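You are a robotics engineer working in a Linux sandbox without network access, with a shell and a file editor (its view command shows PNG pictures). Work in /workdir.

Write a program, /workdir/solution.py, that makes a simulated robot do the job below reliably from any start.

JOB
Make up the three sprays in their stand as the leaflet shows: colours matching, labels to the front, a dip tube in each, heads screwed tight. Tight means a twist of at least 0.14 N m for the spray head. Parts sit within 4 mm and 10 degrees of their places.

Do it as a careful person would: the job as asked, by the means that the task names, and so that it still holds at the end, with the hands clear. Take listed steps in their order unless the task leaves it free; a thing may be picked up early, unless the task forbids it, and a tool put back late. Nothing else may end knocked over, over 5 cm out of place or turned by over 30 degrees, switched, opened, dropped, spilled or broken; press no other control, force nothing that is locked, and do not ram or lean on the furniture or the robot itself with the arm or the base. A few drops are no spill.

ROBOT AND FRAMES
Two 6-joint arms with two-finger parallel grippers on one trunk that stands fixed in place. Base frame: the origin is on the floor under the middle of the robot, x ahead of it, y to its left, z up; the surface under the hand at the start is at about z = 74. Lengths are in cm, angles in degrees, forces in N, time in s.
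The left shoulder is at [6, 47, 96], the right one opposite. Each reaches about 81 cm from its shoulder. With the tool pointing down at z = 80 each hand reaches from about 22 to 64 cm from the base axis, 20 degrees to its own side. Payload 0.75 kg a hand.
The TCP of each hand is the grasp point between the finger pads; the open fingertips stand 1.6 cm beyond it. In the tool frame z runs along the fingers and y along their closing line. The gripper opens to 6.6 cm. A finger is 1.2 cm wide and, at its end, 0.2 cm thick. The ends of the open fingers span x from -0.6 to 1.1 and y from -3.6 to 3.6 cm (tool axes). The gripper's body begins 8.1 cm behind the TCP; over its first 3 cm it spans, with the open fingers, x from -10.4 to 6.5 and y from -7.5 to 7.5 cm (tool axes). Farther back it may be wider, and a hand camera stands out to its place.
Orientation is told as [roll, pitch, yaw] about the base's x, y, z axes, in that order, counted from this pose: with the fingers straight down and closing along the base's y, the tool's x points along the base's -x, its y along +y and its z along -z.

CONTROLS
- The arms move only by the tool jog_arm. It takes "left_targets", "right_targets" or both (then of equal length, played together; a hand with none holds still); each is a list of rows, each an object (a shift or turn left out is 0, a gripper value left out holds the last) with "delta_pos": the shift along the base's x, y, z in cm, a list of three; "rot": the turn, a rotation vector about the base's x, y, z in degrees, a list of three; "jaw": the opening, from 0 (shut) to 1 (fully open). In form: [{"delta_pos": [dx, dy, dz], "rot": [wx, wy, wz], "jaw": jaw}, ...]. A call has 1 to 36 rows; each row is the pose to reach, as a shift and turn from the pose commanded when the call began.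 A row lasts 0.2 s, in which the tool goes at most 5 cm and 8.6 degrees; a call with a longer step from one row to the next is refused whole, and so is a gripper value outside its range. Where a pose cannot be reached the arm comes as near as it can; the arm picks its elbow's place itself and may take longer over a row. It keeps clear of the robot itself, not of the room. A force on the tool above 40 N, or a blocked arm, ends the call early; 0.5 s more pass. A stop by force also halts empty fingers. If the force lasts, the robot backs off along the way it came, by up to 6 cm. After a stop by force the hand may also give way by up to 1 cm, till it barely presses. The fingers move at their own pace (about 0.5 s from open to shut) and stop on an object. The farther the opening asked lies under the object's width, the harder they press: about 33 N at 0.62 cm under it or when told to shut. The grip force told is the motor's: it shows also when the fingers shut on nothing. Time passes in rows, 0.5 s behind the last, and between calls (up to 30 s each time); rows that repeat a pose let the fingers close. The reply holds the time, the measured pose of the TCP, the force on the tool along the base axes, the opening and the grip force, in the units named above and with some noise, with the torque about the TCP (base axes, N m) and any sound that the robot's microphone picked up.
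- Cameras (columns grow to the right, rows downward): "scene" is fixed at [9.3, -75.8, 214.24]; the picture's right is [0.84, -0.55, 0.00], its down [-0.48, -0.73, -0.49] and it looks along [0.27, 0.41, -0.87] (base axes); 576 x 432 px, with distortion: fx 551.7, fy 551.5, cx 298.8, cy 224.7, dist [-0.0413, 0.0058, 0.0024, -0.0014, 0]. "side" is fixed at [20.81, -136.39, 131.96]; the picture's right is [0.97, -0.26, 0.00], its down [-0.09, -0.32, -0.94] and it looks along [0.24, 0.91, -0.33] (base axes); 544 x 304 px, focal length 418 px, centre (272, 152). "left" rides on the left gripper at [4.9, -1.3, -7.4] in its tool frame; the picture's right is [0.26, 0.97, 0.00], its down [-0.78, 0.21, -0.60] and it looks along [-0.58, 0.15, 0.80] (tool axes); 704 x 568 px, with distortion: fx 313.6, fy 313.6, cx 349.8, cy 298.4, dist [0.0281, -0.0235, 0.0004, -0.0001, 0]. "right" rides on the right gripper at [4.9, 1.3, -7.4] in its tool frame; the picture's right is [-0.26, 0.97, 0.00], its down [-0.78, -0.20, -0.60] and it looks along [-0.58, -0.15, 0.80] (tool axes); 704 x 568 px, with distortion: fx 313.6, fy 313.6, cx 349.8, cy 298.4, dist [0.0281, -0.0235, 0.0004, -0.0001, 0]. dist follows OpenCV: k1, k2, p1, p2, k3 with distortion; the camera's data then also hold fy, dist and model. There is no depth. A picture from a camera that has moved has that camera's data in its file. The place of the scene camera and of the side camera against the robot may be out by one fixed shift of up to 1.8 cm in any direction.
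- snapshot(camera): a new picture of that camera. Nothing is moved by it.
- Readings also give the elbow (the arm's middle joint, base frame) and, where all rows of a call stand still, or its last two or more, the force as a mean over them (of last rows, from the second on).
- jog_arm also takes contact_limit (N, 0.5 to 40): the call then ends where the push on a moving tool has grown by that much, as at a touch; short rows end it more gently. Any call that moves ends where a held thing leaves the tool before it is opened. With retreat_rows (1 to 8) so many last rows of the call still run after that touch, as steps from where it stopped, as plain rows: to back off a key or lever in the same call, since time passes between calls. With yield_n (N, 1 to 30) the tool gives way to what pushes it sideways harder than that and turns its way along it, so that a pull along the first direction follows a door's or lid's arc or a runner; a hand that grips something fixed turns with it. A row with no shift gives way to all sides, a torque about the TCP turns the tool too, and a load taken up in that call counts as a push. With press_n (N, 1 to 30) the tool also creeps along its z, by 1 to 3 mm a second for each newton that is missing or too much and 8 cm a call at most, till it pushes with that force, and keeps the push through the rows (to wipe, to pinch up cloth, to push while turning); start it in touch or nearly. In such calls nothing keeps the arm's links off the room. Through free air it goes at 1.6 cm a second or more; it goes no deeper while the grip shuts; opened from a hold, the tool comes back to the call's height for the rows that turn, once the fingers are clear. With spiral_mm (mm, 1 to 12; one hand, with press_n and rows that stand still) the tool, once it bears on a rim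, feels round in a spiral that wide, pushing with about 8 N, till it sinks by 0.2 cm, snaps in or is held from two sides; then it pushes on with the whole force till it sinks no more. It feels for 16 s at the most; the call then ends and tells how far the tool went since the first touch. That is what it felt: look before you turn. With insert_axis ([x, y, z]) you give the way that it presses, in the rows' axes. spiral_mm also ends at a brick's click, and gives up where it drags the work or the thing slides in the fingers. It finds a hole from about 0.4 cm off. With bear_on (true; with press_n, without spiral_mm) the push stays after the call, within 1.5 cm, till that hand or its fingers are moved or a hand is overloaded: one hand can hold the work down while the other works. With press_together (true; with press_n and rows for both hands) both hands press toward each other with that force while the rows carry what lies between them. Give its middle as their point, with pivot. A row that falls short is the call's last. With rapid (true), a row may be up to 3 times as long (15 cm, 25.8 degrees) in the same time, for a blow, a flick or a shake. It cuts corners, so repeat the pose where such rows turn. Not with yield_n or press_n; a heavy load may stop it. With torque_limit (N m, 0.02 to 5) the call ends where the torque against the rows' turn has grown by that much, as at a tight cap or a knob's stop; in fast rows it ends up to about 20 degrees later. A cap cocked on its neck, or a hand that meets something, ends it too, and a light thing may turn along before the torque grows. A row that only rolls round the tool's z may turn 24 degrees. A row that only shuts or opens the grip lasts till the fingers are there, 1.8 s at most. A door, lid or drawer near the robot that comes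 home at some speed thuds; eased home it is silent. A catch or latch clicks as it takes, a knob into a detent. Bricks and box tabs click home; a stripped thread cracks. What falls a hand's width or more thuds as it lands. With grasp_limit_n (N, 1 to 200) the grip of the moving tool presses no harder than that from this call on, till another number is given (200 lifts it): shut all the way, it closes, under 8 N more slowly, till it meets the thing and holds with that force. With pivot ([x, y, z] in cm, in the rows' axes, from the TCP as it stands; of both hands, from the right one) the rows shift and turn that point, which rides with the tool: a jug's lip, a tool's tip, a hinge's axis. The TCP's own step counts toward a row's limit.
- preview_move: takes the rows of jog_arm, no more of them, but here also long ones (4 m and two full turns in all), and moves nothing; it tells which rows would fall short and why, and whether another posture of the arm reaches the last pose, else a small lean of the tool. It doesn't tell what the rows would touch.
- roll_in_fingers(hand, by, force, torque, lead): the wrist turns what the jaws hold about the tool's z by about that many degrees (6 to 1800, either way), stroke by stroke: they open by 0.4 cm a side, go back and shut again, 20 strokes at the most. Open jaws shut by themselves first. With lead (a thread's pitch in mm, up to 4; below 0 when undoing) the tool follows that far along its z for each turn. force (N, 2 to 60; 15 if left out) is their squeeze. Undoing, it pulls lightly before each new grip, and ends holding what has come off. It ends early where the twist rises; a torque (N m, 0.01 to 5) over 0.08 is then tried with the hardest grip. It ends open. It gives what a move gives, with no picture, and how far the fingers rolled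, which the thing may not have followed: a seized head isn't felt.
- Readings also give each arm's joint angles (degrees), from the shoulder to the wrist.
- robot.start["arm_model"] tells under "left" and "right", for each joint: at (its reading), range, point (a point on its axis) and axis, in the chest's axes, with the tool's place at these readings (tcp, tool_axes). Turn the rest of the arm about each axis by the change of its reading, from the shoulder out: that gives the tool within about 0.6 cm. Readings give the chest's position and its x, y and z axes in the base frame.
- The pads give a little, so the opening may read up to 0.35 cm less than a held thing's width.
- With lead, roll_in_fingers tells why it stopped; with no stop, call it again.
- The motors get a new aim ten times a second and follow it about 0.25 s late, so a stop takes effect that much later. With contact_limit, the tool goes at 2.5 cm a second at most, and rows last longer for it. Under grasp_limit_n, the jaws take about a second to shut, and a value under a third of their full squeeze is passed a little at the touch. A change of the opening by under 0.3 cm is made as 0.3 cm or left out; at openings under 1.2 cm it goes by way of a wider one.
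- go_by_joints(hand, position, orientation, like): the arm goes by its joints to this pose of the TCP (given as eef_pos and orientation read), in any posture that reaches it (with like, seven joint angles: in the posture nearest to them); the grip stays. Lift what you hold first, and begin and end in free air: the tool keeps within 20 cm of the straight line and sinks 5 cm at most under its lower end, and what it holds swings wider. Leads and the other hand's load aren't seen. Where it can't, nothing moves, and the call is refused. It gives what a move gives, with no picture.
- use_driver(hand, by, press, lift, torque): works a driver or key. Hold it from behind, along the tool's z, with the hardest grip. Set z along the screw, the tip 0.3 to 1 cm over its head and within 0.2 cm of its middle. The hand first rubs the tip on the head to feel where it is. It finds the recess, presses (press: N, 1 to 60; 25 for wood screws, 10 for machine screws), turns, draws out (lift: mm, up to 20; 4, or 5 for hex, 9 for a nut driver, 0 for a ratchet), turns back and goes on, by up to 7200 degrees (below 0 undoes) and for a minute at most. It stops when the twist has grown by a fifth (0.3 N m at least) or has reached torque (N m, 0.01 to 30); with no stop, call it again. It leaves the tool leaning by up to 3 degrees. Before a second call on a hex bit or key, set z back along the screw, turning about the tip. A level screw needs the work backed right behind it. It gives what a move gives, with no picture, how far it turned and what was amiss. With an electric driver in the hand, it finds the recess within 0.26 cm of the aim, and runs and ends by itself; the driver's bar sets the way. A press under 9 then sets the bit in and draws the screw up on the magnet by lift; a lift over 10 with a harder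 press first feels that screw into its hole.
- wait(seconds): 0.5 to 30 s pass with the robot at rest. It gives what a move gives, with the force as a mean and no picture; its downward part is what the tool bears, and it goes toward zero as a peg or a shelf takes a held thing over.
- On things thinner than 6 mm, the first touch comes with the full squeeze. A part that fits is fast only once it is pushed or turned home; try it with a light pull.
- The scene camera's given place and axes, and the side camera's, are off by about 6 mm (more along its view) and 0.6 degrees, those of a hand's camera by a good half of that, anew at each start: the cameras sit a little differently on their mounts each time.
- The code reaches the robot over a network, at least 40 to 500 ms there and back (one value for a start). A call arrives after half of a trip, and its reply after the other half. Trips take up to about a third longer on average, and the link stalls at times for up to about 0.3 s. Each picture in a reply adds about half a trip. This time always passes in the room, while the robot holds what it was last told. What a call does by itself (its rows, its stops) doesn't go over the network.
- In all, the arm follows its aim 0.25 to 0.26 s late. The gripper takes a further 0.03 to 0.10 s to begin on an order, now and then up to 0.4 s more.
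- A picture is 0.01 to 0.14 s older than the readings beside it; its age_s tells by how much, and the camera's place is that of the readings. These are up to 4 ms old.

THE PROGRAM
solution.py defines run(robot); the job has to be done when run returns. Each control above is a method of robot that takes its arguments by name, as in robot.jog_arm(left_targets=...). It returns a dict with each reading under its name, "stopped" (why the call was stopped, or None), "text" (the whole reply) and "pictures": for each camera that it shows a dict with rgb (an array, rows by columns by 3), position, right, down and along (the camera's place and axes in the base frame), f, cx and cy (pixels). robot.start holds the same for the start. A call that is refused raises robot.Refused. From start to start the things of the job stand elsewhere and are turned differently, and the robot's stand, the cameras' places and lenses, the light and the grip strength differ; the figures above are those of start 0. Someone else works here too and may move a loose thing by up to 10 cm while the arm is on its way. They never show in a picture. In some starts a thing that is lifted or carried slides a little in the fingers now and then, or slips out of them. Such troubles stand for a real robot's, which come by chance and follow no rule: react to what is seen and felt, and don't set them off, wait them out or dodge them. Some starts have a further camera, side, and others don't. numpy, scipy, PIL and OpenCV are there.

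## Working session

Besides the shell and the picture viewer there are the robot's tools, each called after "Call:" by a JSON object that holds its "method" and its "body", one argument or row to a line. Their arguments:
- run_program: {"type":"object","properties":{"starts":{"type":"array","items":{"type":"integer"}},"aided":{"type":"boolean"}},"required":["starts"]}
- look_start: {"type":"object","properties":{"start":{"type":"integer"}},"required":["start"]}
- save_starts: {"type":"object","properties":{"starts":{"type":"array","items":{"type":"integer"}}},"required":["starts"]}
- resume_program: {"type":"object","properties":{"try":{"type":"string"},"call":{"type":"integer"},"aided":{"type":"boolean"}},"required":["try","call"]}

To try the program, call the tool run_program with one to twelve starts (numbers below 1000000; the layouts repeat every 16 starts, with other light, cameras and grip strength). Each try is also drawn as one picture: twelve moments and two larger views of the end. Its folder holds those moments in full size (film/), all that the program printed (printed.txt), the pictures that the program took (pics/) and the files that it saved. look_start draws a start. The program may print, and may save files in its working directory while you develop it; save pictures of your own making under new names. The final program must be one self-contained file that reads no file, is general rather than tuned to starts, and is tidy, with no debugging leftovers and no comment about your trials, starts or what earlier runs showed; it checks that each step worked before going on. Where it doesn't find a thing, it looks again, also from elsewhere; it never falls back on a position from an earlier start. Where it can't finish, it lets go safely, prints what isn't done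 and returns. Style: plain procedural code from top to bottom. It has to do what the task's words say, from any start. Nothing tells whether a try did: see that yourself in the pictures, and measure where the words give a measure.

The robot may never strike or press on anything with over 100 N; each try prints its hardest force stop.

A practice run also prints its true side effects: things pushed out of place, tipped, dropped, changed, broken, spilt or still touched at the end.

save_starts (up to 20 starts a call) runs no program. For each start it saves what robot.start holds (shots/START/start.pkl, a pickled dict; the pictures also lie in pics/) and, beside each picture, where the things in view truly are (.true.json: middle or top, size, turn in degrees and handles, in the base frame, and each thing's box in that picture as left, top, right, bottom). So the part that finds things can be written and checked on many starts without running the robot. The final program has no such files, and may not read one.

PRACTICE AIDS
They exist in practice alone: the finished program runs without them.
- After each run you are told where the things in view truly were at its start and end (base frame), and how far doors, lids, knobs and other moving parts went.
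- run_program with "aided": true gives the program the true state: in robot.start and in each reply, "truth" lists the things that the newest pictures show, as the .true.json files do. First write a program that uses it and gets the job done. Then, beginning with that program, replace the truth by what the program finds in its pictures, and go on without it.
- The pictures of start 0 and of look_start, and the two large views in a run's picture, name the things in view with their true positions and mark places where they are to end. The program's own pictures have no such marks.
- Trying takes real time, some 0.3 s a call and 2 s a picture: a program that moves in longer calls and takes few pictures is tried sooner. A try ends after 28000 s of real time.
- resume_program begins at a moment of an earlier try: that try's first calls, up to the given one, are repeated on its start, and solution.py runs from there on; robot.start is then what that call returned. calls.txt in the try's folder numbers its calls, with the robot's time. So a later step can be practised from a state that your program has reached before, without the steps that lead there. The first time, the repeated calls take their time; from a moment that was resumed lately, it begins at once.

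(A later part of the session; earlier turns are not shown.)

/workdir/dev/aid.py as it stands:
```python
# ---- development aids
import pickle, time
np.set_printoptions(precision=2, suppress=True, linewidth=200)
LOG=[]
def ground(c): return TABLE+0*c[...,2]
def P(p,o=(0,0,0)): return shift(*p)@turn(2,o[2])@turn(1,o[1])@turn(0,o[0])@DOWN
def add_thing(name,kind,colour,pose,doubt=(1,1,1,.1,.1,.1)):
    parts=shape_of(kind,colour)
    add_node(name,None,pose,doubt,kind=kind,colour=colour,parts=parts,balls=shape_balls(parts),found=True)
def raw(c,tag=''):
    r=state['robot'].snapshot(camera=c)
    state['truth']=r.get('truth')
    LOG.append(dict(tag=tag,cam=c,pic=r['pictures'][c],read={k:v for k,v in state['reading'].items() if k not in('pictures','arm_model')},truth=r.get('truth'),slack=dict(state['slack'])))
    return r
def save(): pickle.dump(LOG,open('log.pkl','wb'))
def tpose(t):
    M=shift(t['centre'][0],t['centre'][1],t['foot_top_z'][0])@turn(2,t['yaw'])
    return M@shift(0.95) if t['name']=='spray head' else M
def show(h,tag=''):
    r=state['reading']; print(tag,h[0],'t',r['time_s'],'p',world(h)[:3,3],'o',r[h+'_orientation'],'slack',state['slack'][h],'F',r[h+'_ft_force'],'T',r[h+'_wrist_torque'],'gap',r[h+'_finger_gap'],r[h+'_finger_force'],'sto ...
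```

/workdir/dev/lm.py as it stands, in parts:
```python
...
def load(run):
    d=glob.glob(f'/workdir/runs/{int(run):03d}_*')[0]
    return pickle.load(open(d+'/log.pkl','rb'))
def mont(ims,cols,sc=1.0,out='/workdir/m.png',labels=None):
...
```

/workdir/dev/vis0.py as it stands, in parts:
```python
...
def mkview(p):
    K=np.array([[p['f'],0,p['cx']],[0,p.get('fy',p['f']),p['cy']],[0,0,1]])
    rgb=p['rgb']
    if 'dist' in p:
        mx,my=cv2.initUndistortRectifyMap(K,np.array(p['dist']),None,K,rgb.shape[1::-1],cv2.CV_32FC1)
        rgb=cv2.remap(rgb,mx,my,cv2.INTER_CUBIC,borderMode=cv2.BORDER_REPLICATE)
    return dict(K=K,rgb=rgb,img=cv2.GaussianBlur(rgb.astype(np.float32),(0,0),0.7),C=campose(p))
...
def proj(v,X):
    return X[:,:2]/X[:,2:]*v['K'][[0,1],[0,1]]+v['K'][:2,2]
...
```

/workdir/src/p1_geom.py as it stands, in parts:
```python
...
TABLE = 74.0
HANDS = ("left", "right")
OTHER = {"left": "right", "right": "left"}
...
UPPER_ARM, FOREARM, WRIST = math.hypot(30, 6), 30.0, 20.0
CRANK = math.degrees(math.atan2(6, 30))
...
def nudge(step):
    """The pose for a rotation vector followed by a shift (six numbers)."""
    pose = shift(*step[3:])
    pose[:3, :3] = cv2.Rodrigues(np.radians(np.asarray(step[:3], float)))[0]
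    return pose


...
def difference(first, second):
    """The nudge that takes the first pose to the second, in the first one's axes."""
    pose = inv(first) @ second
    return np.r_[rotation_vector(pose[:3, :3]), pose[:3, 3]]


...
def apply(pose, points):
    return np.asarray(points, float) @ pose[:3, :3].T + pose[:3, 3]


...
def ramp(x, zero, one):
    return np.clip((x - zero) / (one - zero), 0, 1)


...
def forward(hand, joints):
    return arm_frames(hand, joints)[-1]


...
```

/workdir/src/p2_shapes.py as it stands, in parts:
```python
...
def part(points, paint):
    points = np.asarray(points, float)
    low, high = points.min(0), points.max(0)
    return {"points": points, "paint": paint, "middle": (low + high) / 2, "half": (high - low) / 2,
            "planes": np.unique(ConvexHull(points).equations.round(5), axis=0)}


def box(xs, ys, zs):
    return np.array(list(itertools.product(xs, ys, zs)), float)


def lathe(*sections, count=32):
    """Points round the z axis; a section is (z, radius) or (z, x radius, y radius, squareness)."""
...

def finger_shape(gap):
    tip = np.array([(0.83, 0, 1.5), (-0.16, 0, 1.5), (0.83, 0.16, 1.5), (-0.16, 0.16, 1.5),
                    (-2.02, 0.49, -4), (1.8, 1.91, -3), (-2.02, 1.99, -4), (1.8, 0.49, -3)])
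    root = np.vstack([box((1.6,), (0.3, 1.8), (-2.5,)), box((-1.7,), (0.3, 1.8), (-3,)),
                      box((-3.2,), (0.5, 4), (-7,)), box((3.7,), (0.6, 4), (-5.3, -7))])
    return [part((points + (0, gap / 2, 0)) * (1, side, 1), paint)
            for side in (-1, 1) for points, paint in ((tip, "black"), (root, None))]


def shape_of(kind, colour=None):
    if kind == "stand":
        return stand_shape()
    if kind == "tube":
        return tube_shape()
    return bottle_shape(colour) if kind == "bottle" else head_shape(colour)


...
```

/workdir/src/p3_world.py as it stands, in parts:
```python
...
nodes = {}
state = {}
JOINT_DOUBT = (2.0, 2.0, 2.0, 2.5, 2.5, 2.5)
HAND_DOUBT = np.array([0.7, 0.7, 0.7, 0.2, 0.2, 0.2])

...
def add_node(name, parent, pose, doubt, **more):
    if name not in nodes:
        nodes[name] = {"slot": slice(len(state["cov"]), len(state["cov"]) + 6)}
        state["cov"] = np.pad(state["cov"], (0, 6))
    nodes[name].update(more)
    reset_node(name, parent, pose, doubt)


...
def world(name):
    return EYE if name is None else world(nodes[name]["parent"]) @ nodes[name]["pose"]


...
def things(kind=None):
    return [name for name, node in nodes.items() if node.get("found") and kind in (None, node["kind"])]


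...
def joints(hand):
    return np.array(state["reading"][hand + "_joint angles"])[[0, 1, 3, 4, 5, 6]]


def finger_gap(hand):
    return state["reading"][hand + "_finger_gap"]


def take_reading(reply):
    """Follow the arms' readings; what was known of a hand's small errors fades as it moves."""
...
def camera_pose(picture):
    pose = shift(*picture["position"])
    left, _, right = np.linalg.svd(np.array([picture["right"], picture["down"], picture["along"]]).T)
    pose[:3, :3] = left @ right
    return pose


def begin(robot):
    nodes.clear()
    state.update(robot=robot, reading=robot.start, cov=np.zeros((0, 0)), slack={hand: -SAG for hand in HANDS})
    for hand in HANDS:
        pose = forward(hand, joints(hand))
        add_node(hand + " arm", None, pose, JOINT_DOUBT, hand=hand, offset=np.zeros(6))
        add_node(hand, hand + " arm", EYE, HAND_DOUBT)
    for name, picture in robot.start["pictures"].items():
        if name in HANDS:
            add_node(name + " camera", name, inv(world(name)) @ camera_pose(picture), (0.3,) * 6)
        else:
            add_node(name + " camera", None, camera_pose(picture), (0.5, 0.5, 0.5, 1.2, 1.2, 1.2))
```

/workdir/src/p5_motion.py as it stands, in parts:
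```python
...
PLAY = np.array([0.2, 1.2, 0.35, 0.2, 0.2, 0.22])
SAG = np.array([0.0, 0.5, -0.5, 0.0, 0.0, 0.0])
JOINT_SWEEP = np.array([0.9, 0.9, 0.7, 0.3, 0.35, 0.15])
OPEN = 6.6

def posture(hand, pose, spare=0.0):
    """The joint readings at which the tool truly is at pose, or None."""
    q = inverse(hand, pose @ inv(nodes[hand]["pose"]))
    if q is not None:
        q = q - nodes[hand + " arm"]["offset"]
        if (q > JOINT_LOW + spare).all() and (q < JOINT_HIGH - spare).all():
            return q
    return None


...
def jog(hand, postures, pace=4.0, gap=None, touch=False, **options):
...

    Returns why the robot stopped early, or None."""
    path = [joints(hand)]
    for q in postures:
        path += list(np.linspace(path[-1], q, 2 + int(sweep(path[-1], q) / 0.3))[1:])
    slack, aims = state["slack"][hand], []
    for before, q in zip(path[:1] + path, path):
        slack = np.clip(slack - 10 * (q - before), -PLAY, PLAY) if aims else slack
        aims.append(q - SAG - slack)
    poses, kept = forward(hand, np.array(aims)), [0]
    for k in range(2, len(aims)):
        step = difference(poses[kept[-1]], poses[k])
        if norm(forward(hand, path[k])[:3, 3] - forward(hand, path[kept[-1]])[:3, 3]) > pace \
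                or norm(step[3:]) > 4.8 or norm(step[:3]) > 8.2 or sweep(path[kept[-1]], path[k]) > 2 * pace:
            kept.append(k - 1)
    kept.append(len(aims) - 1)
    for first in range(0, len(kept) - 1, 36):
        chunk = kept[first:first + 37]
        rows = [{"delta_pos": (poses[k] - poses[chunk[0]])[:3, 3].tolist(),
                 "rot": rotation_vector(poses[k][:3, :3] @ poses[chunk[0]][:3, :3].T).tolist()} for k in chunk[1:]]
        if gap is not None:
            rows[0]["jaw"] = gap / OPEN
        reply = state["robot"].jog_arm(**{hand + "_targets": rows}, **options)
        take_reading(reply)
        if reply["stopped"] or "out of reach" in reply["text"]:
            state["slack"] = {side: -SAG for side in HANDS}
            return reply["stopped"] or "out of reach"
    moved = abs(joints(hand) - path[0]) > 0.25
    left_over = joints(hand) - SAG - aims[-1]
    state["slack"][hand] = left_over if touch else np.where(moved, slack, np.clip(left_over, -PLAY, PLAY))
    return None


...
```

View /workdir/m.png

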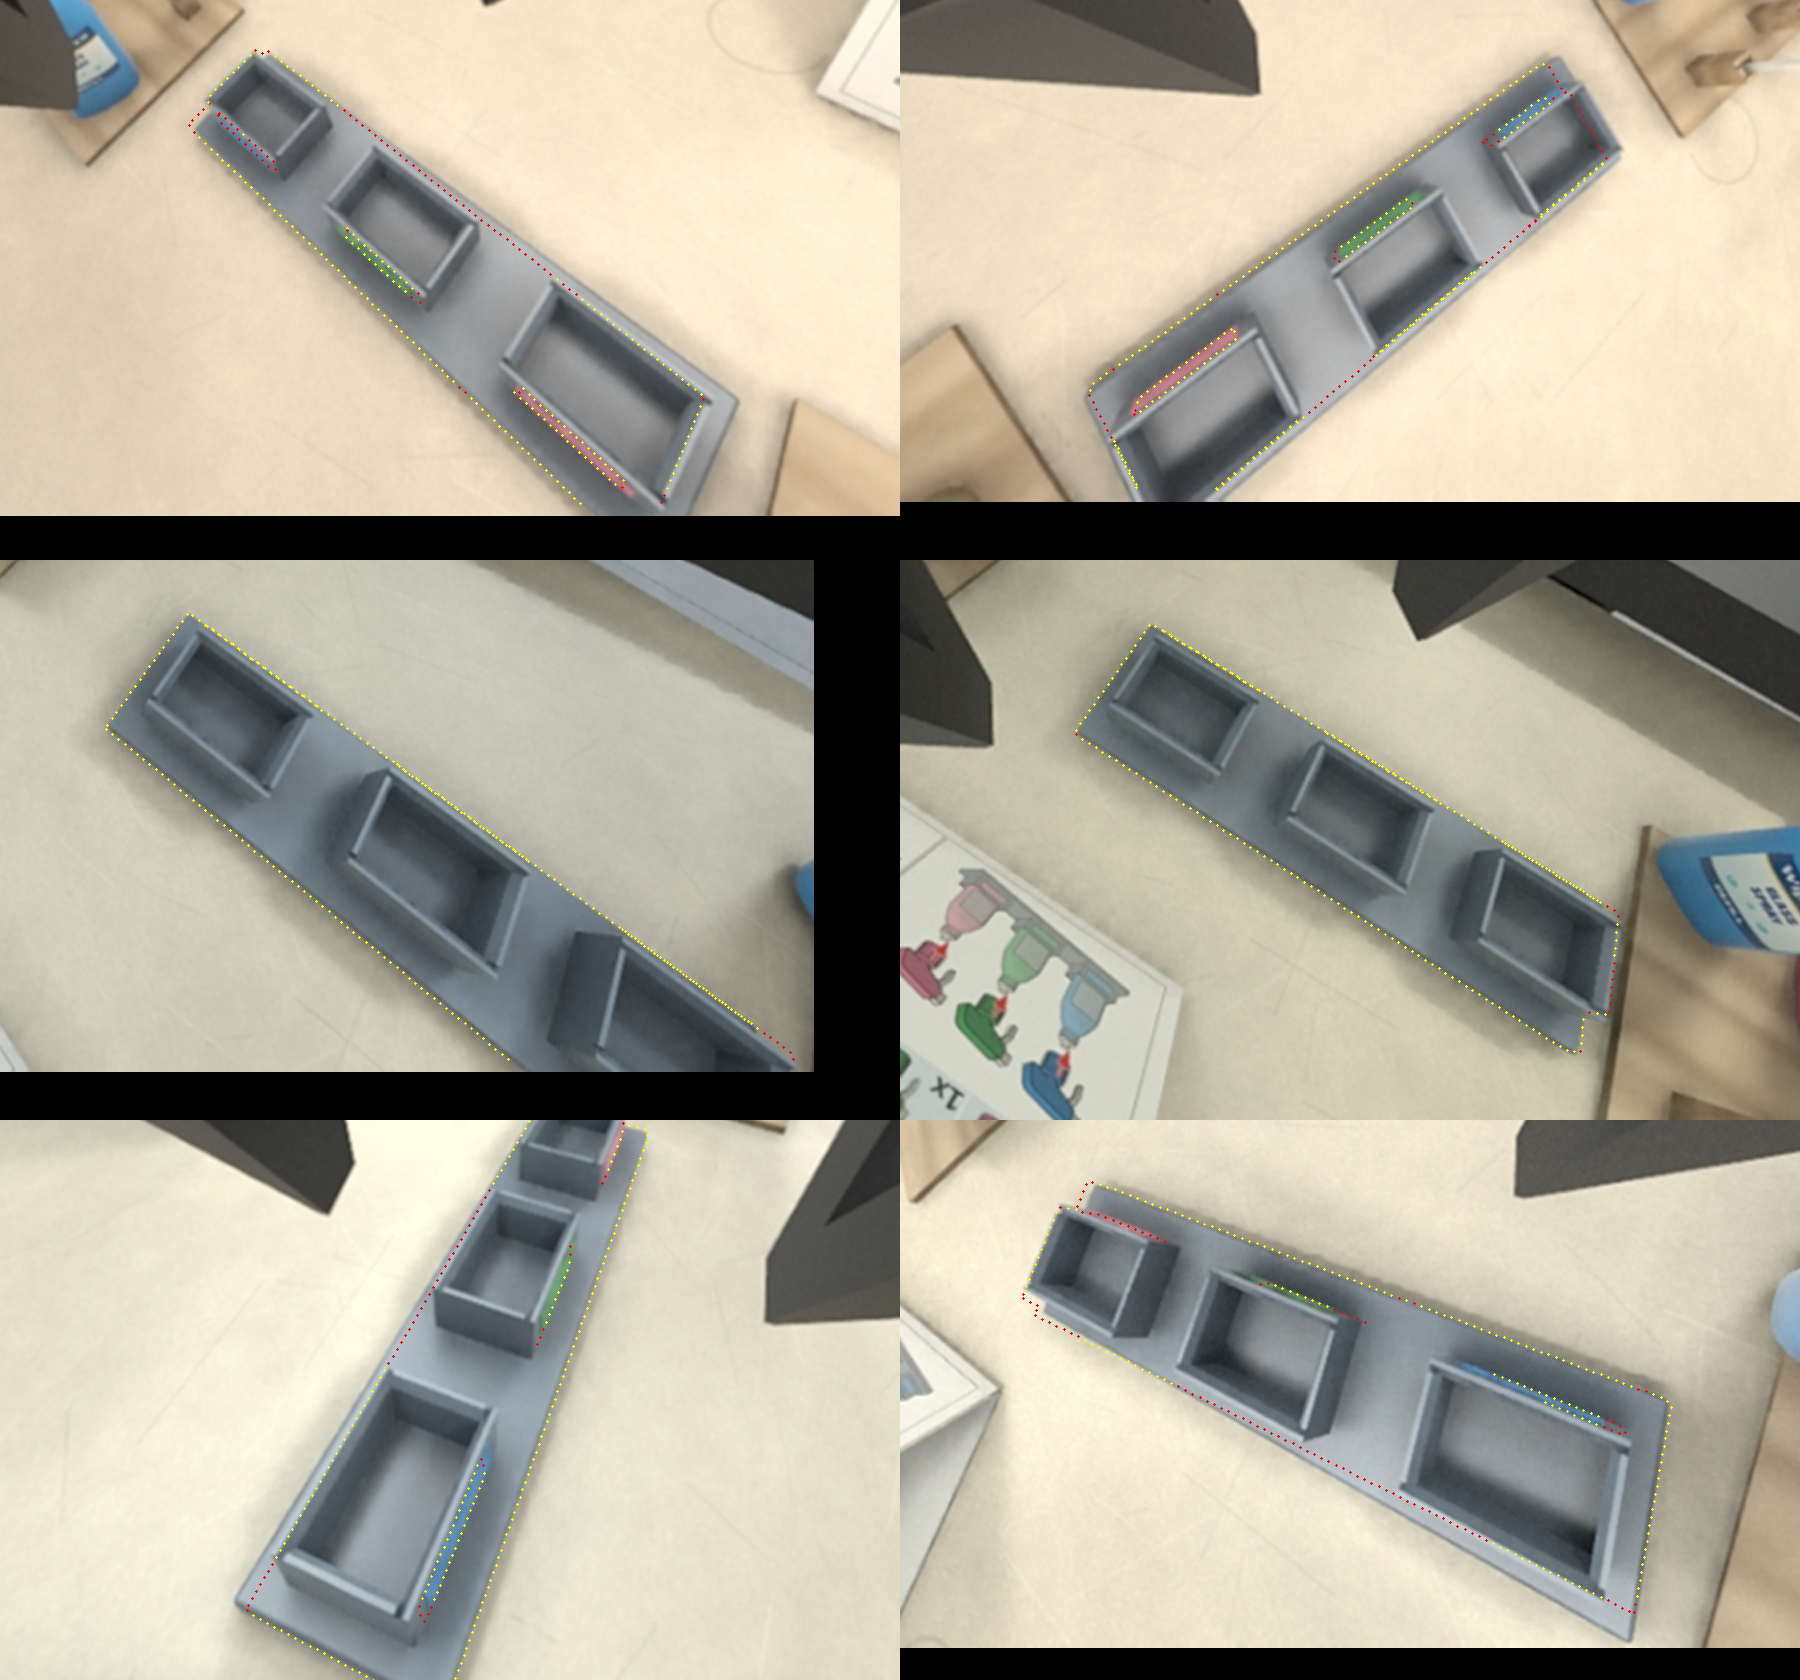

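```bash
cd /workdir; cat > dev/a7.py <<'E'
import sys,pickle,glob; sys.path.insert(0,'dev')
from models0 import *
from lm import *
np.set_printoptions(precision=2,suppress=True,linewidth=200)
O=[o for o in pickle.load(open('dev/err.pkl','rb')) if o['share']>.85 and o['tag']=='far']
Ls={}
def samp(v,M,X):
    X=X@M[:3,:3].T+M[:3,3]; uv=proj(v,X); ok=(X[:,2]>3)&(uv[:,0]>3)&(uv[:,0]<700)&(uv[:,1]>3)&(uv[:,1]<564)
    return v['img'][uv[ok,1].astype(int),uv[ok,0].astype(int)]
acc={}
for o in O:
    if o['run'] not in Ls: Ls={o['run']:pickle.load(open(o['run']+'/log.pkl','rb'))}
    l=Ls[o['run']][o['i']]; v=mkview(l['pic'])
    t=samp(v,o['M'],box(np.linspace(-14,14,15),[-10,-8,8,10],[0])); t=t[t[:,1]>90]
    s=samp(v,o['M'],box(np.linspace(-15,15,31),np.linspace(-2,3.5,6),[1.2]))
    tm=np.median(t,0); acc.setdefault((o['run'][9:],o['h']),[]).append(np.r_[tm[1],np.log(tm[0]/tm[1]),np.log(tm[2]/tm[1]),np.percentile(np.log((s[:,2]+3)/(s[:,0]+3))-np.log(tm[2]/tm[0]),[10,50,90]),np.percentile(s[:,1]/tm[1],[5,50,97])])
for k,a in acc.items(): a=np.array(a); print(k,len(a),'\n  ',a.min(0),'\n  ',a.max(0))
E
python3 dev/a7.py; python3 - <<'E'
import sys; sys.path.insert(0,'/workdir/dev')
from lm import *
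L=pickle.load(open('/workdir/runs/008_start1/log.pkl','rb'))
g=[l for l in L if l['tag']=='gap']
mont([(255*(l['pic']['rgb'][::-1,::-1]/255)**.6).astype(np.uint8) for l in g[1:6:2]+g[7:12:2]],3,.9,labels=[l['read'][l['cam']+'_finger_gap'] for l in g[1:6:2]+g[7:12:2]])
E
```

```text
('start1', 'left') 13 
   [172.36   0.01  -0.13   0.1    0.31   0.42   0.13   0.36   0.6 ] 
   [211.97   0.02  -0.12   0.29   0.38   0.51   0.24   0.54   0.78]
('start1', 'right') 1 
   [221.4    0.09  -0.17   0.26   0.31   0.41   0.2    0.46   0.69] 
   [221.4    0.09  -0.17   0.26   0.31   0.41   0.2    0.46   0.69]
('start12', 'left') 9 
   [181.62   0.03  -0.13   0.25   0.31   0.4    0.14   0.31   0.58] 
   [214.81   0.03  -0.12   0.29   0.35   0.46   0.23   0.54   0.8 ]
('start12', 'right') 12 
   [202.89  -0.01  -0.1    0.24   0.31   0.41   0.14   0.33   0.55] 
   [236.13  -0.01  -0.09   0.31   0.4    0.48   0.23   0.55   0.75]
('start15', 'left') 9 
   [164.75   0.05  -0.16   0.26   0.33   0.43   0.08   0.31   0.54] 
   [198.06   0.06  -0.13   0.31   0.4    0.58   0.23   0.46   0.69]
('start15', 'right') 12 
   [178.93   0.02  -0.12   0.15   0.32   0.38   0.11   0.36   0.56] 
   [201.94   0.02  -0.1    0.31   0.39   0.53   0.26   0.5    0.69]
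('start2', 'left') 7 
   [201.98   0.05  -0.14   0.26   0.31   0.42   0.14   0.36   0.59] 
   [225.21   0.05  -0.13   0.29   0.37   0.46   0.21   0.47   1.1 ]
('start2', 'right') 9 
   [182.02   0.05  -0.15   0.25   0.29   0.37   0.13   0.35   0.59] 
   [219.17   0.06  -0.14   0.32   0.35   0.47   0.25   0.52   0.76]
('start7', 'left') 6 
   [159.24   0.02  -0.17   0.3    0.34   0.41   0.16   0.35   0.61] 
   [181.23   0.02  -0.17   0.32   0.38   0.46   0.24   0.51   0.72]
('start7', 'right') 9 
   [192.2    0.03  -0.17   0.28   0.31   0.39   0.18   0.38   0.58] 
   [207.49   0.04  -0.17   0.31   0.36   0.44   0.25   0.51   0.7 ]
```

View /workdir/m.png

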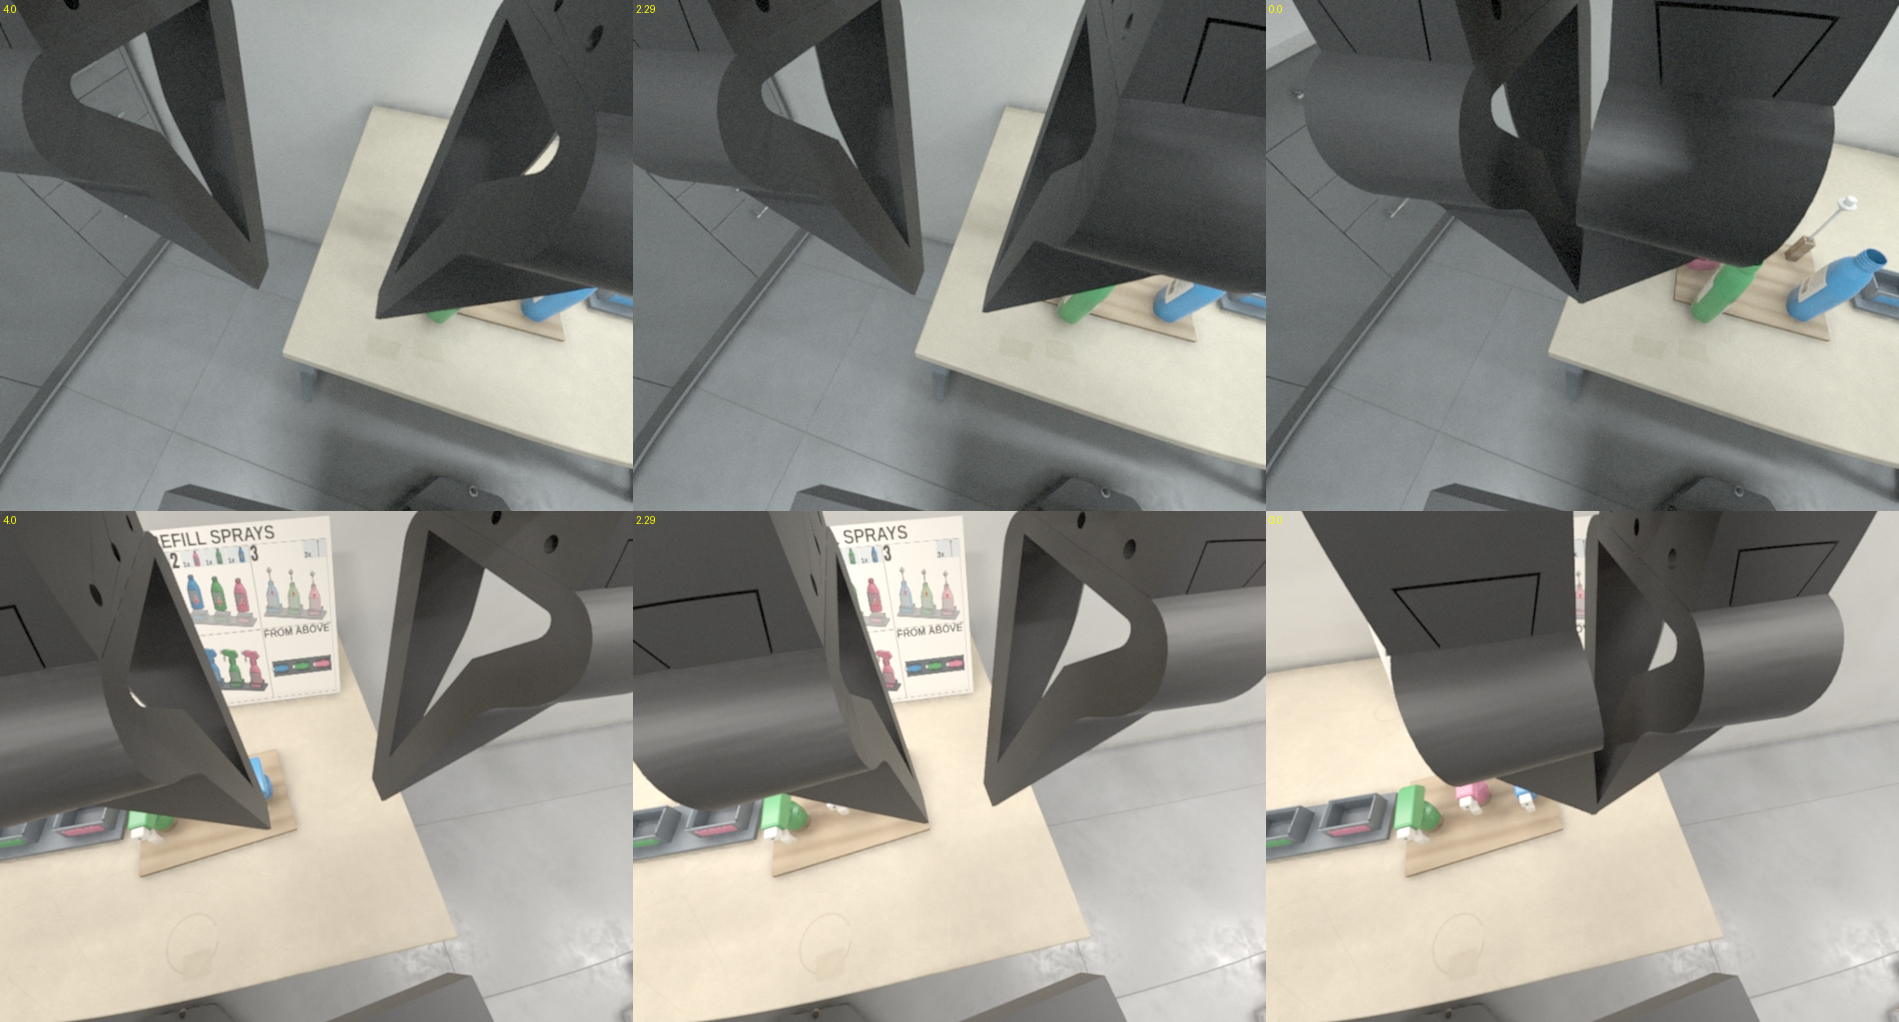

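```bash
cd /workdir/src; cat > p4_vision.py <<'E'
# ---------------------------------------------------------------- fitting shapes to pictures

TABLE_COLOUR = np.array([207.0, 200.0, 175.0])


def make_view(hand, picture):
    """A picture without distortion, its colours balanced on the table top."""
    lens = np.array([[picture["f"], 0, picture["cx"]], [0, picture.get("fy", picture["f"]), picture["cy"]], [0, 0, 1]])
    rgb = picture["rgb"]
    maps = cv2.initUndistortRectifyMap(lens, np.array(picture.get("dist", [0.0] * 5)), None, lens, rgb.shape[1::-1], cv2.CV_32FC1)
    rgb = cv2.remap(rgb, *maps, cv2.INTER_CUBIC, borderMode=cv2.BORDER_REPLICATE)
    view = {"hand": hand, "camera": hand + " camera", "lens": lens, "image": cv2.GaussianBlur(rgb.astype(np.float32), (0, 0), 0.7)}
    pixels, seen = locate(view, box(np.arange(24, 60, 1.5), np.arange(-50, 42, 1.5), [TABLE]))
    colours = sample(view["image"], pixels[seen]) + 1
    tint = np.log(colours / colours[:, 1:2] / TABLE_COLOUR * 200)
    beige = (colours[:, 1] > 90) & (abs(tint[:, 0] - tint[:, 2]) < 0.13) & (abs(tint[:, 0] + tint[:, 2]) < 0.13)
    node = nodes[view["camera"]]
    node["tints"] = np.vstack([node.get("tints", np.zeros((1, 3))), tint[beige & (colours.max(1) < 245)]])[-5000:]
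    level = np.percentile(colours[beige, 1], 65) if beige.sum() > 15 else 200
    view["glare"] = ramp(view["image"].max(-1), 240, 252)
    view["image"] *= (200 / level / np.exp(np.median(node["tints"], 0))).astype(np.float32)
    return view


def project(view, points):
    return points[:, :2] / points[:, 2:] * np.diag(view["lens"])[:2] + view["lens"][:2, 2]


def in_picture(view, pixels, border=5):
    return ((pixels > border) & (pixels < np.array(view["image"].shape[1::-1]) - 1 - border)).all(1)


def locate(view, points):
    """The pixels of points of the base frame, and which of them lie in the picture."""
    points = apply(inv(world(view["camera"])), points)
    pixels = project(view, np.c_[points[:, :2], np.maximum(points[:, 2], 1)])
    return pixels, (points[:, 2] > 1) & in_picture(view, pixels)


def sample(image, pixels):
    return np.stack([ndimage.map_coordinates(image[..., k], [pixels[..., 1], pixels[..., 0]], order=1, mode="nearest")
                     for k in range(3)], -1)


def likeness(paint, colours):
    """How much each colour looks like the paint, from 0 to 1."""
    red, green, blue = np.moveaxis(colours, -1, 0) / (colours.max(-1) + 12)
    cool = blue - red
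    if paint == "green":
        return ramp(green - np.maximum(red, 1.03 * blue), 0.06, 0.2)
    if paint == "blue":
        return ramp(cool, 0.33, 0.5) * ramp(blue - green, 0.03, 0.12)
    if paint == "pink":
        return ramp(red - green, 0.12, 0.25) * ramp(blue - green, -0.02, 0.05)
    if paint == "grey":
        return ramp(cool, -0.07, 0.02) * ramp(cool, 0.5, 0.35) * ramp(abs(2 * green - red - blue), 0.3, 0.18) * ramp(colours[..., 0], 190, 160)
    if paint == "white":
        return ramp(cool, -0.11, -0.06) * ramp(cool, 0.13, 0.07) * ramp(abs(green - red), 0.12, 0.07) * ramp(colours[..., 1], 70, 110)
    return ramp(colours.max(-1), 105, 75) * ramp(np.ptp(colours, axis=-1), 30, 15)


CONTRAST = {"green": (-0.5, 1, -0.5), "blue": (-1, 0, 1), "pink": (0.5, -1, 0.5), "grey": (-1, 0, 0),
            "white": (-1, 0, 1.4), "black": (0, -1, 0)}


def silhouette(view, piece, pose):
    """The corners of a part's outline in the picture: their numbers and their pixels."""
    points = apply(pose, piece["points"])
    ahead = np.flatnonzero(points[:, 2] > 0.8)
    if len(ahead) < 3:
        return None
    pixels = project(view, points[ahead])
    order = cv2.convexHull(pixels.astype(np.float32), returnPoints=False)[:, 0]
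    return (ahead[order], pixels[order]) if len(order) > 2 else None


def depth_inside(polygon, pixels):
    sides = np.roll(polygon, -1, 0) - polygon
    normals = np.c_[sides[:, 1], -sides[:, 0]] / (norm(sides, axis=1)[:, None] + 1e-9)
    return -(pixels @ normals.T - (normals * polygon).sum(1)).max(1)


def entry_depth(piece, pose, rays):
    normals = piece["planes"][:, :3] @ pose[:3, :3].T
    slopes = rays @ normals.T
    return np.where(slopes < -1e-9, (normals @ pose[:3, 3] - piece["planes"][:, 3]) / np.minimum(slopes, -1e-9), -np.inf).max(1)


def screens(view, without=()):
    """Every part that may hide something in this view, with its pose in the camera and its silhouette."""
    to_camera = inv(world(view["camera"]))
    shapes = [(nodes[name]["parts"], name) for name in things() if name not in without]
    shapes += [(finger_shape(finger_gap(hand)), hand) for hand in HANDS if hand not in without]
    placed = [(piece, to_camera @ world(name)) for parts, name in shapes for piece in parts]
    placed += [(PALM, to_camera @ world(OTHER[view["hand"]]))]
    return [(piece, pose, shape[1]) for piece, pose in placed if (shape := silhouette(view, piece, pose))]


def outline(view, parts, pose, others, margin=3.0, spacing=4.0):
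    """Points along the visible outline of a shape: part, point, pixel and outward normal of each."""
    shapes = [silhouette(view, piece, pose) for piece in parts]
    rows = [np.zeros((0, 8))]
    for k, (piece, shape) in enumerate(zip(parts, shapes)):
        if shape and piece["paint"]:
            corners, pixels = piece["points"][shape[0]], shape[1]
            sides = np.roll(pixels, -1, 0) - pixels
            lengths = norm(sides, axis=1) + 1e-9
            ends = np.cumsum(lengths)
            along = np.arange(spacing / 2, min(ends[-1], 20000), spacing)
            first = np.searchsorted(ends, along)
            second = (first + 1) % len(pixels)
            share = (1 - (ends[first] - along) / lengths[first])[:, None]
            depths = apply(pose, corners)[:, 2:]
            deep_share = share * depths[first] / (share * depths[first] + (1 - share) * depths[second])
            rows.append(np.c_[np.full(len(along), k), corners[first] + deep_share * (corners[second] - corners[first]),
                              pixels[first] + share * sides[first], (sides[:, ::-1] * (1, -1) / lengths[:, None])[first]])
    rows = np.vstack(rows)
    rows = rows[in_picture(view, rows[:, 4:6])]
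    owner, points, pixels, normals = rows[:, 0].astype(int), rows[:, 1:4], rows[:, 4:6], rows[:, 6:]
    paints = np.array([str(piece["paint"]) for piece in parts])[owner]
    in_camera, shown = apply(pose, points), np.ones(len(rows), bool)
    covers = [(piece, pose, shape[1], k, 1.5, 0) for k, (piece, shape) in enumerate(zip(parts, shapes)) if shape]
    for piece, place, polygon, k, step, slack in covers + [(*other, -1, 0, margin) for other in others]:
        near = shown & (owner != k) & ((pixels > polygon.min(0) - 20) & (pixels < polygon.max(0) + 20)).all(1)
        if near.any():
            near[near] = depth_inside(polygon, (pixels + step * normals)[near]) > -slack
            behind = entry_depth(piece, place, in_camera[near] / in_camera[near, 2:]) > in_camera[near, 2] - 0.05
            shown[near] = behind & (paints[near] != piece["paint"])
    in_camera = in_camera[shown]
    pull = np.c_[normals[shown], -(normals[shown] * in_camera[:, :2]).sum(1) / in_camera[:, 2]]
    pull = (pull * view["lens"][0, 0] / in_camera[:, 2:]) @ pose[:3, :3]
    return {"part": owner[shown], "paint": paints[shown], "pixel": pixels[shown], "normal": normals[shown],
            "slope": np.c_[np.cross(points[shown], pull) * np.pi / 180, pull]}


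def find_edges(view, marks, reach):
    """For each outline point, how far along its normal the paint ends, and how clearly."""
    steps = np.arange(-reach - 4, reach + 5.0)
    colours = sample(view["image"], marks["pixel"][:, None] + steps[:, None] * marks["normal"][:, None])
    offsets, weights = np.zeros((2, len(colours)))
    inner = np.arange(4, len(steps) - 4)
    for paint in set(marks["paint"]):
        chosen = marks["paint"] == paint
        like, level = likeness(paint, colours[chosen]), colours[chosen] @ CONTRAST[paint]
        change = sum(like[:, inner - k] - like[:, inner + k] for k in (2, 3, 4)) / 3
        before, fall, after = (level[:, inner + k - 1] - level[:, inner + k + 1] for k in (-1, 0, 1))
        score = ramp(change, 0.2, 0.6) * ramp(fall, 3, 20) * (fall >= np.maximum(before, after))
        best = np.arange(len(score)), (score * (1 - 0.4 * (steps[inner] / reach) ** 2) * (1 + 0.002 * fall)).argmax(1)
        fine = 0.5 * (after - before)[best] / np.maximum((2 * fall - before - after)[best], 1e-6)
        offsets[chosen], weights[chosen] = steps[inner][best[1]] + np.clip(fine, -1, 1), score[best]
    return offsets, weights


def fit(view, parts, expected, prior, others, start=None):
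    """Fit a shape's outline to the picture; expected is its pose in the camera, prior the covariance of that."""
    pose = expected if start is None else start
    slopes = outline(view, parts, pose, others)["slope"]
    if len(slopes) < 12:
        return None
    reach = min(36, 5 + 2.5 * np.sqrt(np.percentile(((slopes @ prior) * slopes).sum(1), 80)))
    stiffness = inv(prior)
    for reach in [r for r in (36, 26, 18, 13, 9, 6) if r <= reach + 2] + [4, 3, 3]:
        marks = outline(view, parts, pose, others, 3 + reach / 3)
        offsets, weights = find_edges(view, marks, reach)
        slopes, step, scale = marks["slope"], np.zeros(6), max(0.8, reach / 3)
        pull = stiffness @ difference(expected, pose)
        for width, power in ((2, 1), (1, 1), (1, 2), (1, 2), (1, 2)):
            trust = weights / (1 + ((offsets - slopes @ step) / (scale * width)) ** 2) ** power / (2 * scale) ** 2
            information = slopes.T @ (slopes * trust[:, None]) + stiffness
            step = np.linalg.solve(information, slopes.T @ (trust * offsets) - pull)
        pose = pose @ nudge(step)
    good = (weights > 0.2) & (abs(offsets - slopes @ step) < 1.5)
    step = difference(expected, pose)
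    return {"pose": pose, "step": step, "cov": inv(information), "count": len(good), "good": good.sum(),
            "share": good.sum() / max(len(good), 1), "surprise": math.sqrt(step @ stiffness @ step), "marks": marks, "hits": good}


E
python3 - <<'E'
s=open('p2_shapes.py').read()
a=s.index('def finger_shape'); b=s.index('def shape_of')
s=s[:a]+'''FINGER = [part([(0.83, 0, 1.5), (-0.16, 0, 1.5), (0.83, 0.16, 1.5), (-0.16, 0.16, 1.5),
                (-2.02, 0.49, -4), (1.8, 1.91, -3), (-2.02, 1.99, -4), (1.8, 0.49, -3)], "black"),
          part(lathe((0.6, 1.2), (4.0, 1.2), count=12)[:, [0, 2, 1]] + (1.2, 0, -4.2), None),
          part(np.vstack([box([1.2], (0.5, 4), [-4.2]), box([-3.2, 0], (0.5, 4), [-7]), box([-2], (0.5, 2), [-4])]), None)]
PALM = part(np.vstack([box((-10.4, 6.5), (-7.5, 7.5), (-8.1, -11)), box((-5, 5), (-5, 5), [-24])]), None)


def finger_shape(gap):
    return [{"paint": piece["paint"], "points": (piece["points"] + (0, gap / 2, 0)) * (1, side, 1),
             "planes": (piece["planes"] - np.outer(piece["planes"][:, 1], (0, 0, 0, gap / 2))) * (1, side, 1, 1)}
            for side in (-1, 1) for piece in FINGER]


'''+s[b:]
open('p2_shapes.py','w').write(s)
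s=open('p5_motion.py').read()
s=s.replace('SAG = np.array([0.0, 0.5, -0.5, 0.0, 0.0, 0.0])\n','')
s=s.replace('def posture(','''def sag(hand, q):
    """How far the joints hang behind their aim under the arm's weight."""
    reach = UPPER_ARM * math.sin(math.radians(q[1] + CRANK)) + FOREARM * math.sin(math.radians(q[1] + q[2]))
    return np.array([0, 0.037 * reach - 0.35, 0, 0, 0.15, 0])


def posture(''').replace('def sag(hand, q)','def sag(q)')
s=s.replace('aims.append(q - SAG - slack)','aims.append(q - sag(q) - slack)').replace('{side: -SAG for side in HANDS}','{side: -sag(joints(side)) for side in HANDS}').replace('joints(hand) - SAG - aims[-1]','joints(hand) - sag(joints(hand)) - aims[-1]')
open('p5_motion.py','w').write(s)
s=open('p3_world.py').read()
s=s.replace('slack={hand: -SAG for hand in HANDS})','slack={hand: np.zeros(6) for hand in HANDS},\n                 chance=np.random.default_rng(0))')
a=s.index('    for name, picture in robot.start'); s=s[:a]+'''        add_node(hand + " camera", hand, inv(pose) @ camera_pose(robot.start["pictures"][hand]), (0.3,) * 6)


'''
s=s.replace('(2.0, 2.0, 2.0, 2.5, 2.5, 2.5)','(0.8, 0.6, 0.6, 3.0, 1.8, 3.2)').replace('[0.7, 0.7, 0.7, 0.2, 0.2, 0.2]','[0.3, 0.3, 0.3, 0.1, 0.1, 0.12]')
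open('p3_world.py','w').write(s)
E
cd ..; cat > dev/off.py <<'E'
"""offline loading of the solution's parts"""
import sys,glob,pickle,os
sys.path.insert(0,'/workdir/dev')
from lm import mont
for f in sorted(glob.glob('/workdir/src/p*.py'))+['/workdir/dev/aid.py']: exec(compile(open(f).read(),f,'exec'),globals())
class Fake:
    def __init__(s,start): s.start=start
def loadrun(d): return pickle.load(open(glob.glob('/workdir/runs/'+d+'*')[0]+'/log.pkl','rb'))
def beginlog(L):
    st=dict(L[0]['read']); st['pictures']={}
    base=L[0]['read']
    for h in HANDS:
        l=[l for l in L if l['cam']==h][0]; p=dict(l['pic'])
        Q=lambda r: np.array(r[h+'_joint angles'])[[0,1,3,4,5,6]]
        C=forward(h,Q(base))@inv(forward(h,Q(l['read'])))@camera_pose(p)
        p.update(position=C[:3,3],right=C[:3,0],down=C[:3,1],along=C[:3,2]); st['pictures'][h]=p
    begin(Fake(st))
def drawfits(view,fs,sc=1,gain=1.2,polys=()):
    im=cv2.resize((255*np.clip(view['image']/255.,0,1)**(1/gain)).astype(np.uint8),None,fx=sc,fy=sc,interpolation=cv2.INTER_CUBIC)
    for p in polys: cv2.polylines(im,[np.int32((p+.5)*sc)],True,(0,255,255))
    for f in fs:
        if f is None: continue
        for p,g in zip(f['marks']['pixel'],f['hits']):
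            p=(p+.5)*sc-.5; cv2.circle(im,(int(round(p[0])),int(round(p[1]))),1 if sc>1 else 0,(255,255,0) if g else (255,0,0),-1)
    return im
def cropfit(view,f,sc=2,w=400,h=400,fs=None):
    S=f['marks']['pixel']; c=((S.max(0)+S.min(0))/2).astype(int); im=np.pad(drawfits(view,fs or [f],sc),((h,h),(w,w),(0,0)))
    return im[sc*c[1]+h//2:sc*c[1]+h*3//2,sc*c[0]+w//2:sc*c[0]+w*3//2][::-1,::-1]
E
cat > dev/b1.py <<'E'
from off import *
from scipy.optimize import minimize
L=loadrun('008_start1'); beginlog(L)
V=[]
for l in L:
    if l['cam'] not in HANDS: continue
    take_reading(l['read']); h=l['cam']
    if l['tag']=='far' and not nodes[h].get('cal'):
        v=make_view(h,l['pic']); f=fit(v,finger_shape(6.6),inv(nodes[h+' camera']['pose']),np.eye(6)*.09,[]); print(f['share'],f['step'])
        if f['share']>.6: nodes[h+' camera']['pose']=inv(f['pose']); nodes[h]['cal']=1
    if l['tag']=='gap': V.append((make_view(h,l['pic']),finger_gap(h)))
def parts(x):
    return [FINGER[0],part(lathe((x[0],x[1]),(x[2],x[1]),count=12)[:, [0, 2, 1]] + (x[3], 0, x[4]), None),
      part(np.vstack([box([x[3]], (x[0], x[2]), [x[4]]), box([x[5]], (x[6], x[7]), [-7]), box([-2], (0.5, 2), [-4])]), None)]
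M=[(likeness('black',v['image'])>.5) for v,g in V]
def polys(x,v,g):
    globals()['FINGER'][:]=parts(x); P=inv(nodes[v['camera']]['pose'])
    return [s[1] for p in finger_shape(g) if (s:=silhouette(v,p,P))]
def cost(x):
    c=0
    for (v,g),m in list(zip(V,M))[6:]:
        im=np.zeros(m.shape,np.uint8)
        for p in polys(x,v,g): cv2.fillConvexPoly(im,np.int32(p*16),1,shift=4)
        c+=(m&(im==0))[40:].sum()*2+(~m&(im>0)).sum()
    return c
x=np.array([.6,1.2,4,1.2,-4.2,-3.2,.5,4.])
for k in range(2):
    r=minimize(cost,x,method='Nelder-Mead',options=dict(maxfev=700,initial_simplex=np.vstack([x,x+.4*np.eye(8)]))); x=r.x; print(x,r.fun)
mont([drawfits(v,[],1,1.5,polys(x,v,g))[::-1,::-1] for v,g in V[1:6:2]+V[7:12:2]],3,.9)
E
cd dev; time python3 b1.py
```

```text
0.9912663755458515 [ 0.31 -0.04 -0.19  0.26 -0.17 -0.17]
0.7439613526570048 [ 0.2  -0.14 -0.03  0.16 -0.19  0.23]
[ 0.81  2.06  5.27  0.91 -5.55 -3.38  0.99  4.87] 175480.0
[ 0.81  2.06  5.27  0.91 -5.55 -3.38  0.99  4.87] 175480.0
real	0m5.605s
user	0m5.600s
sys	0m0.193s
```

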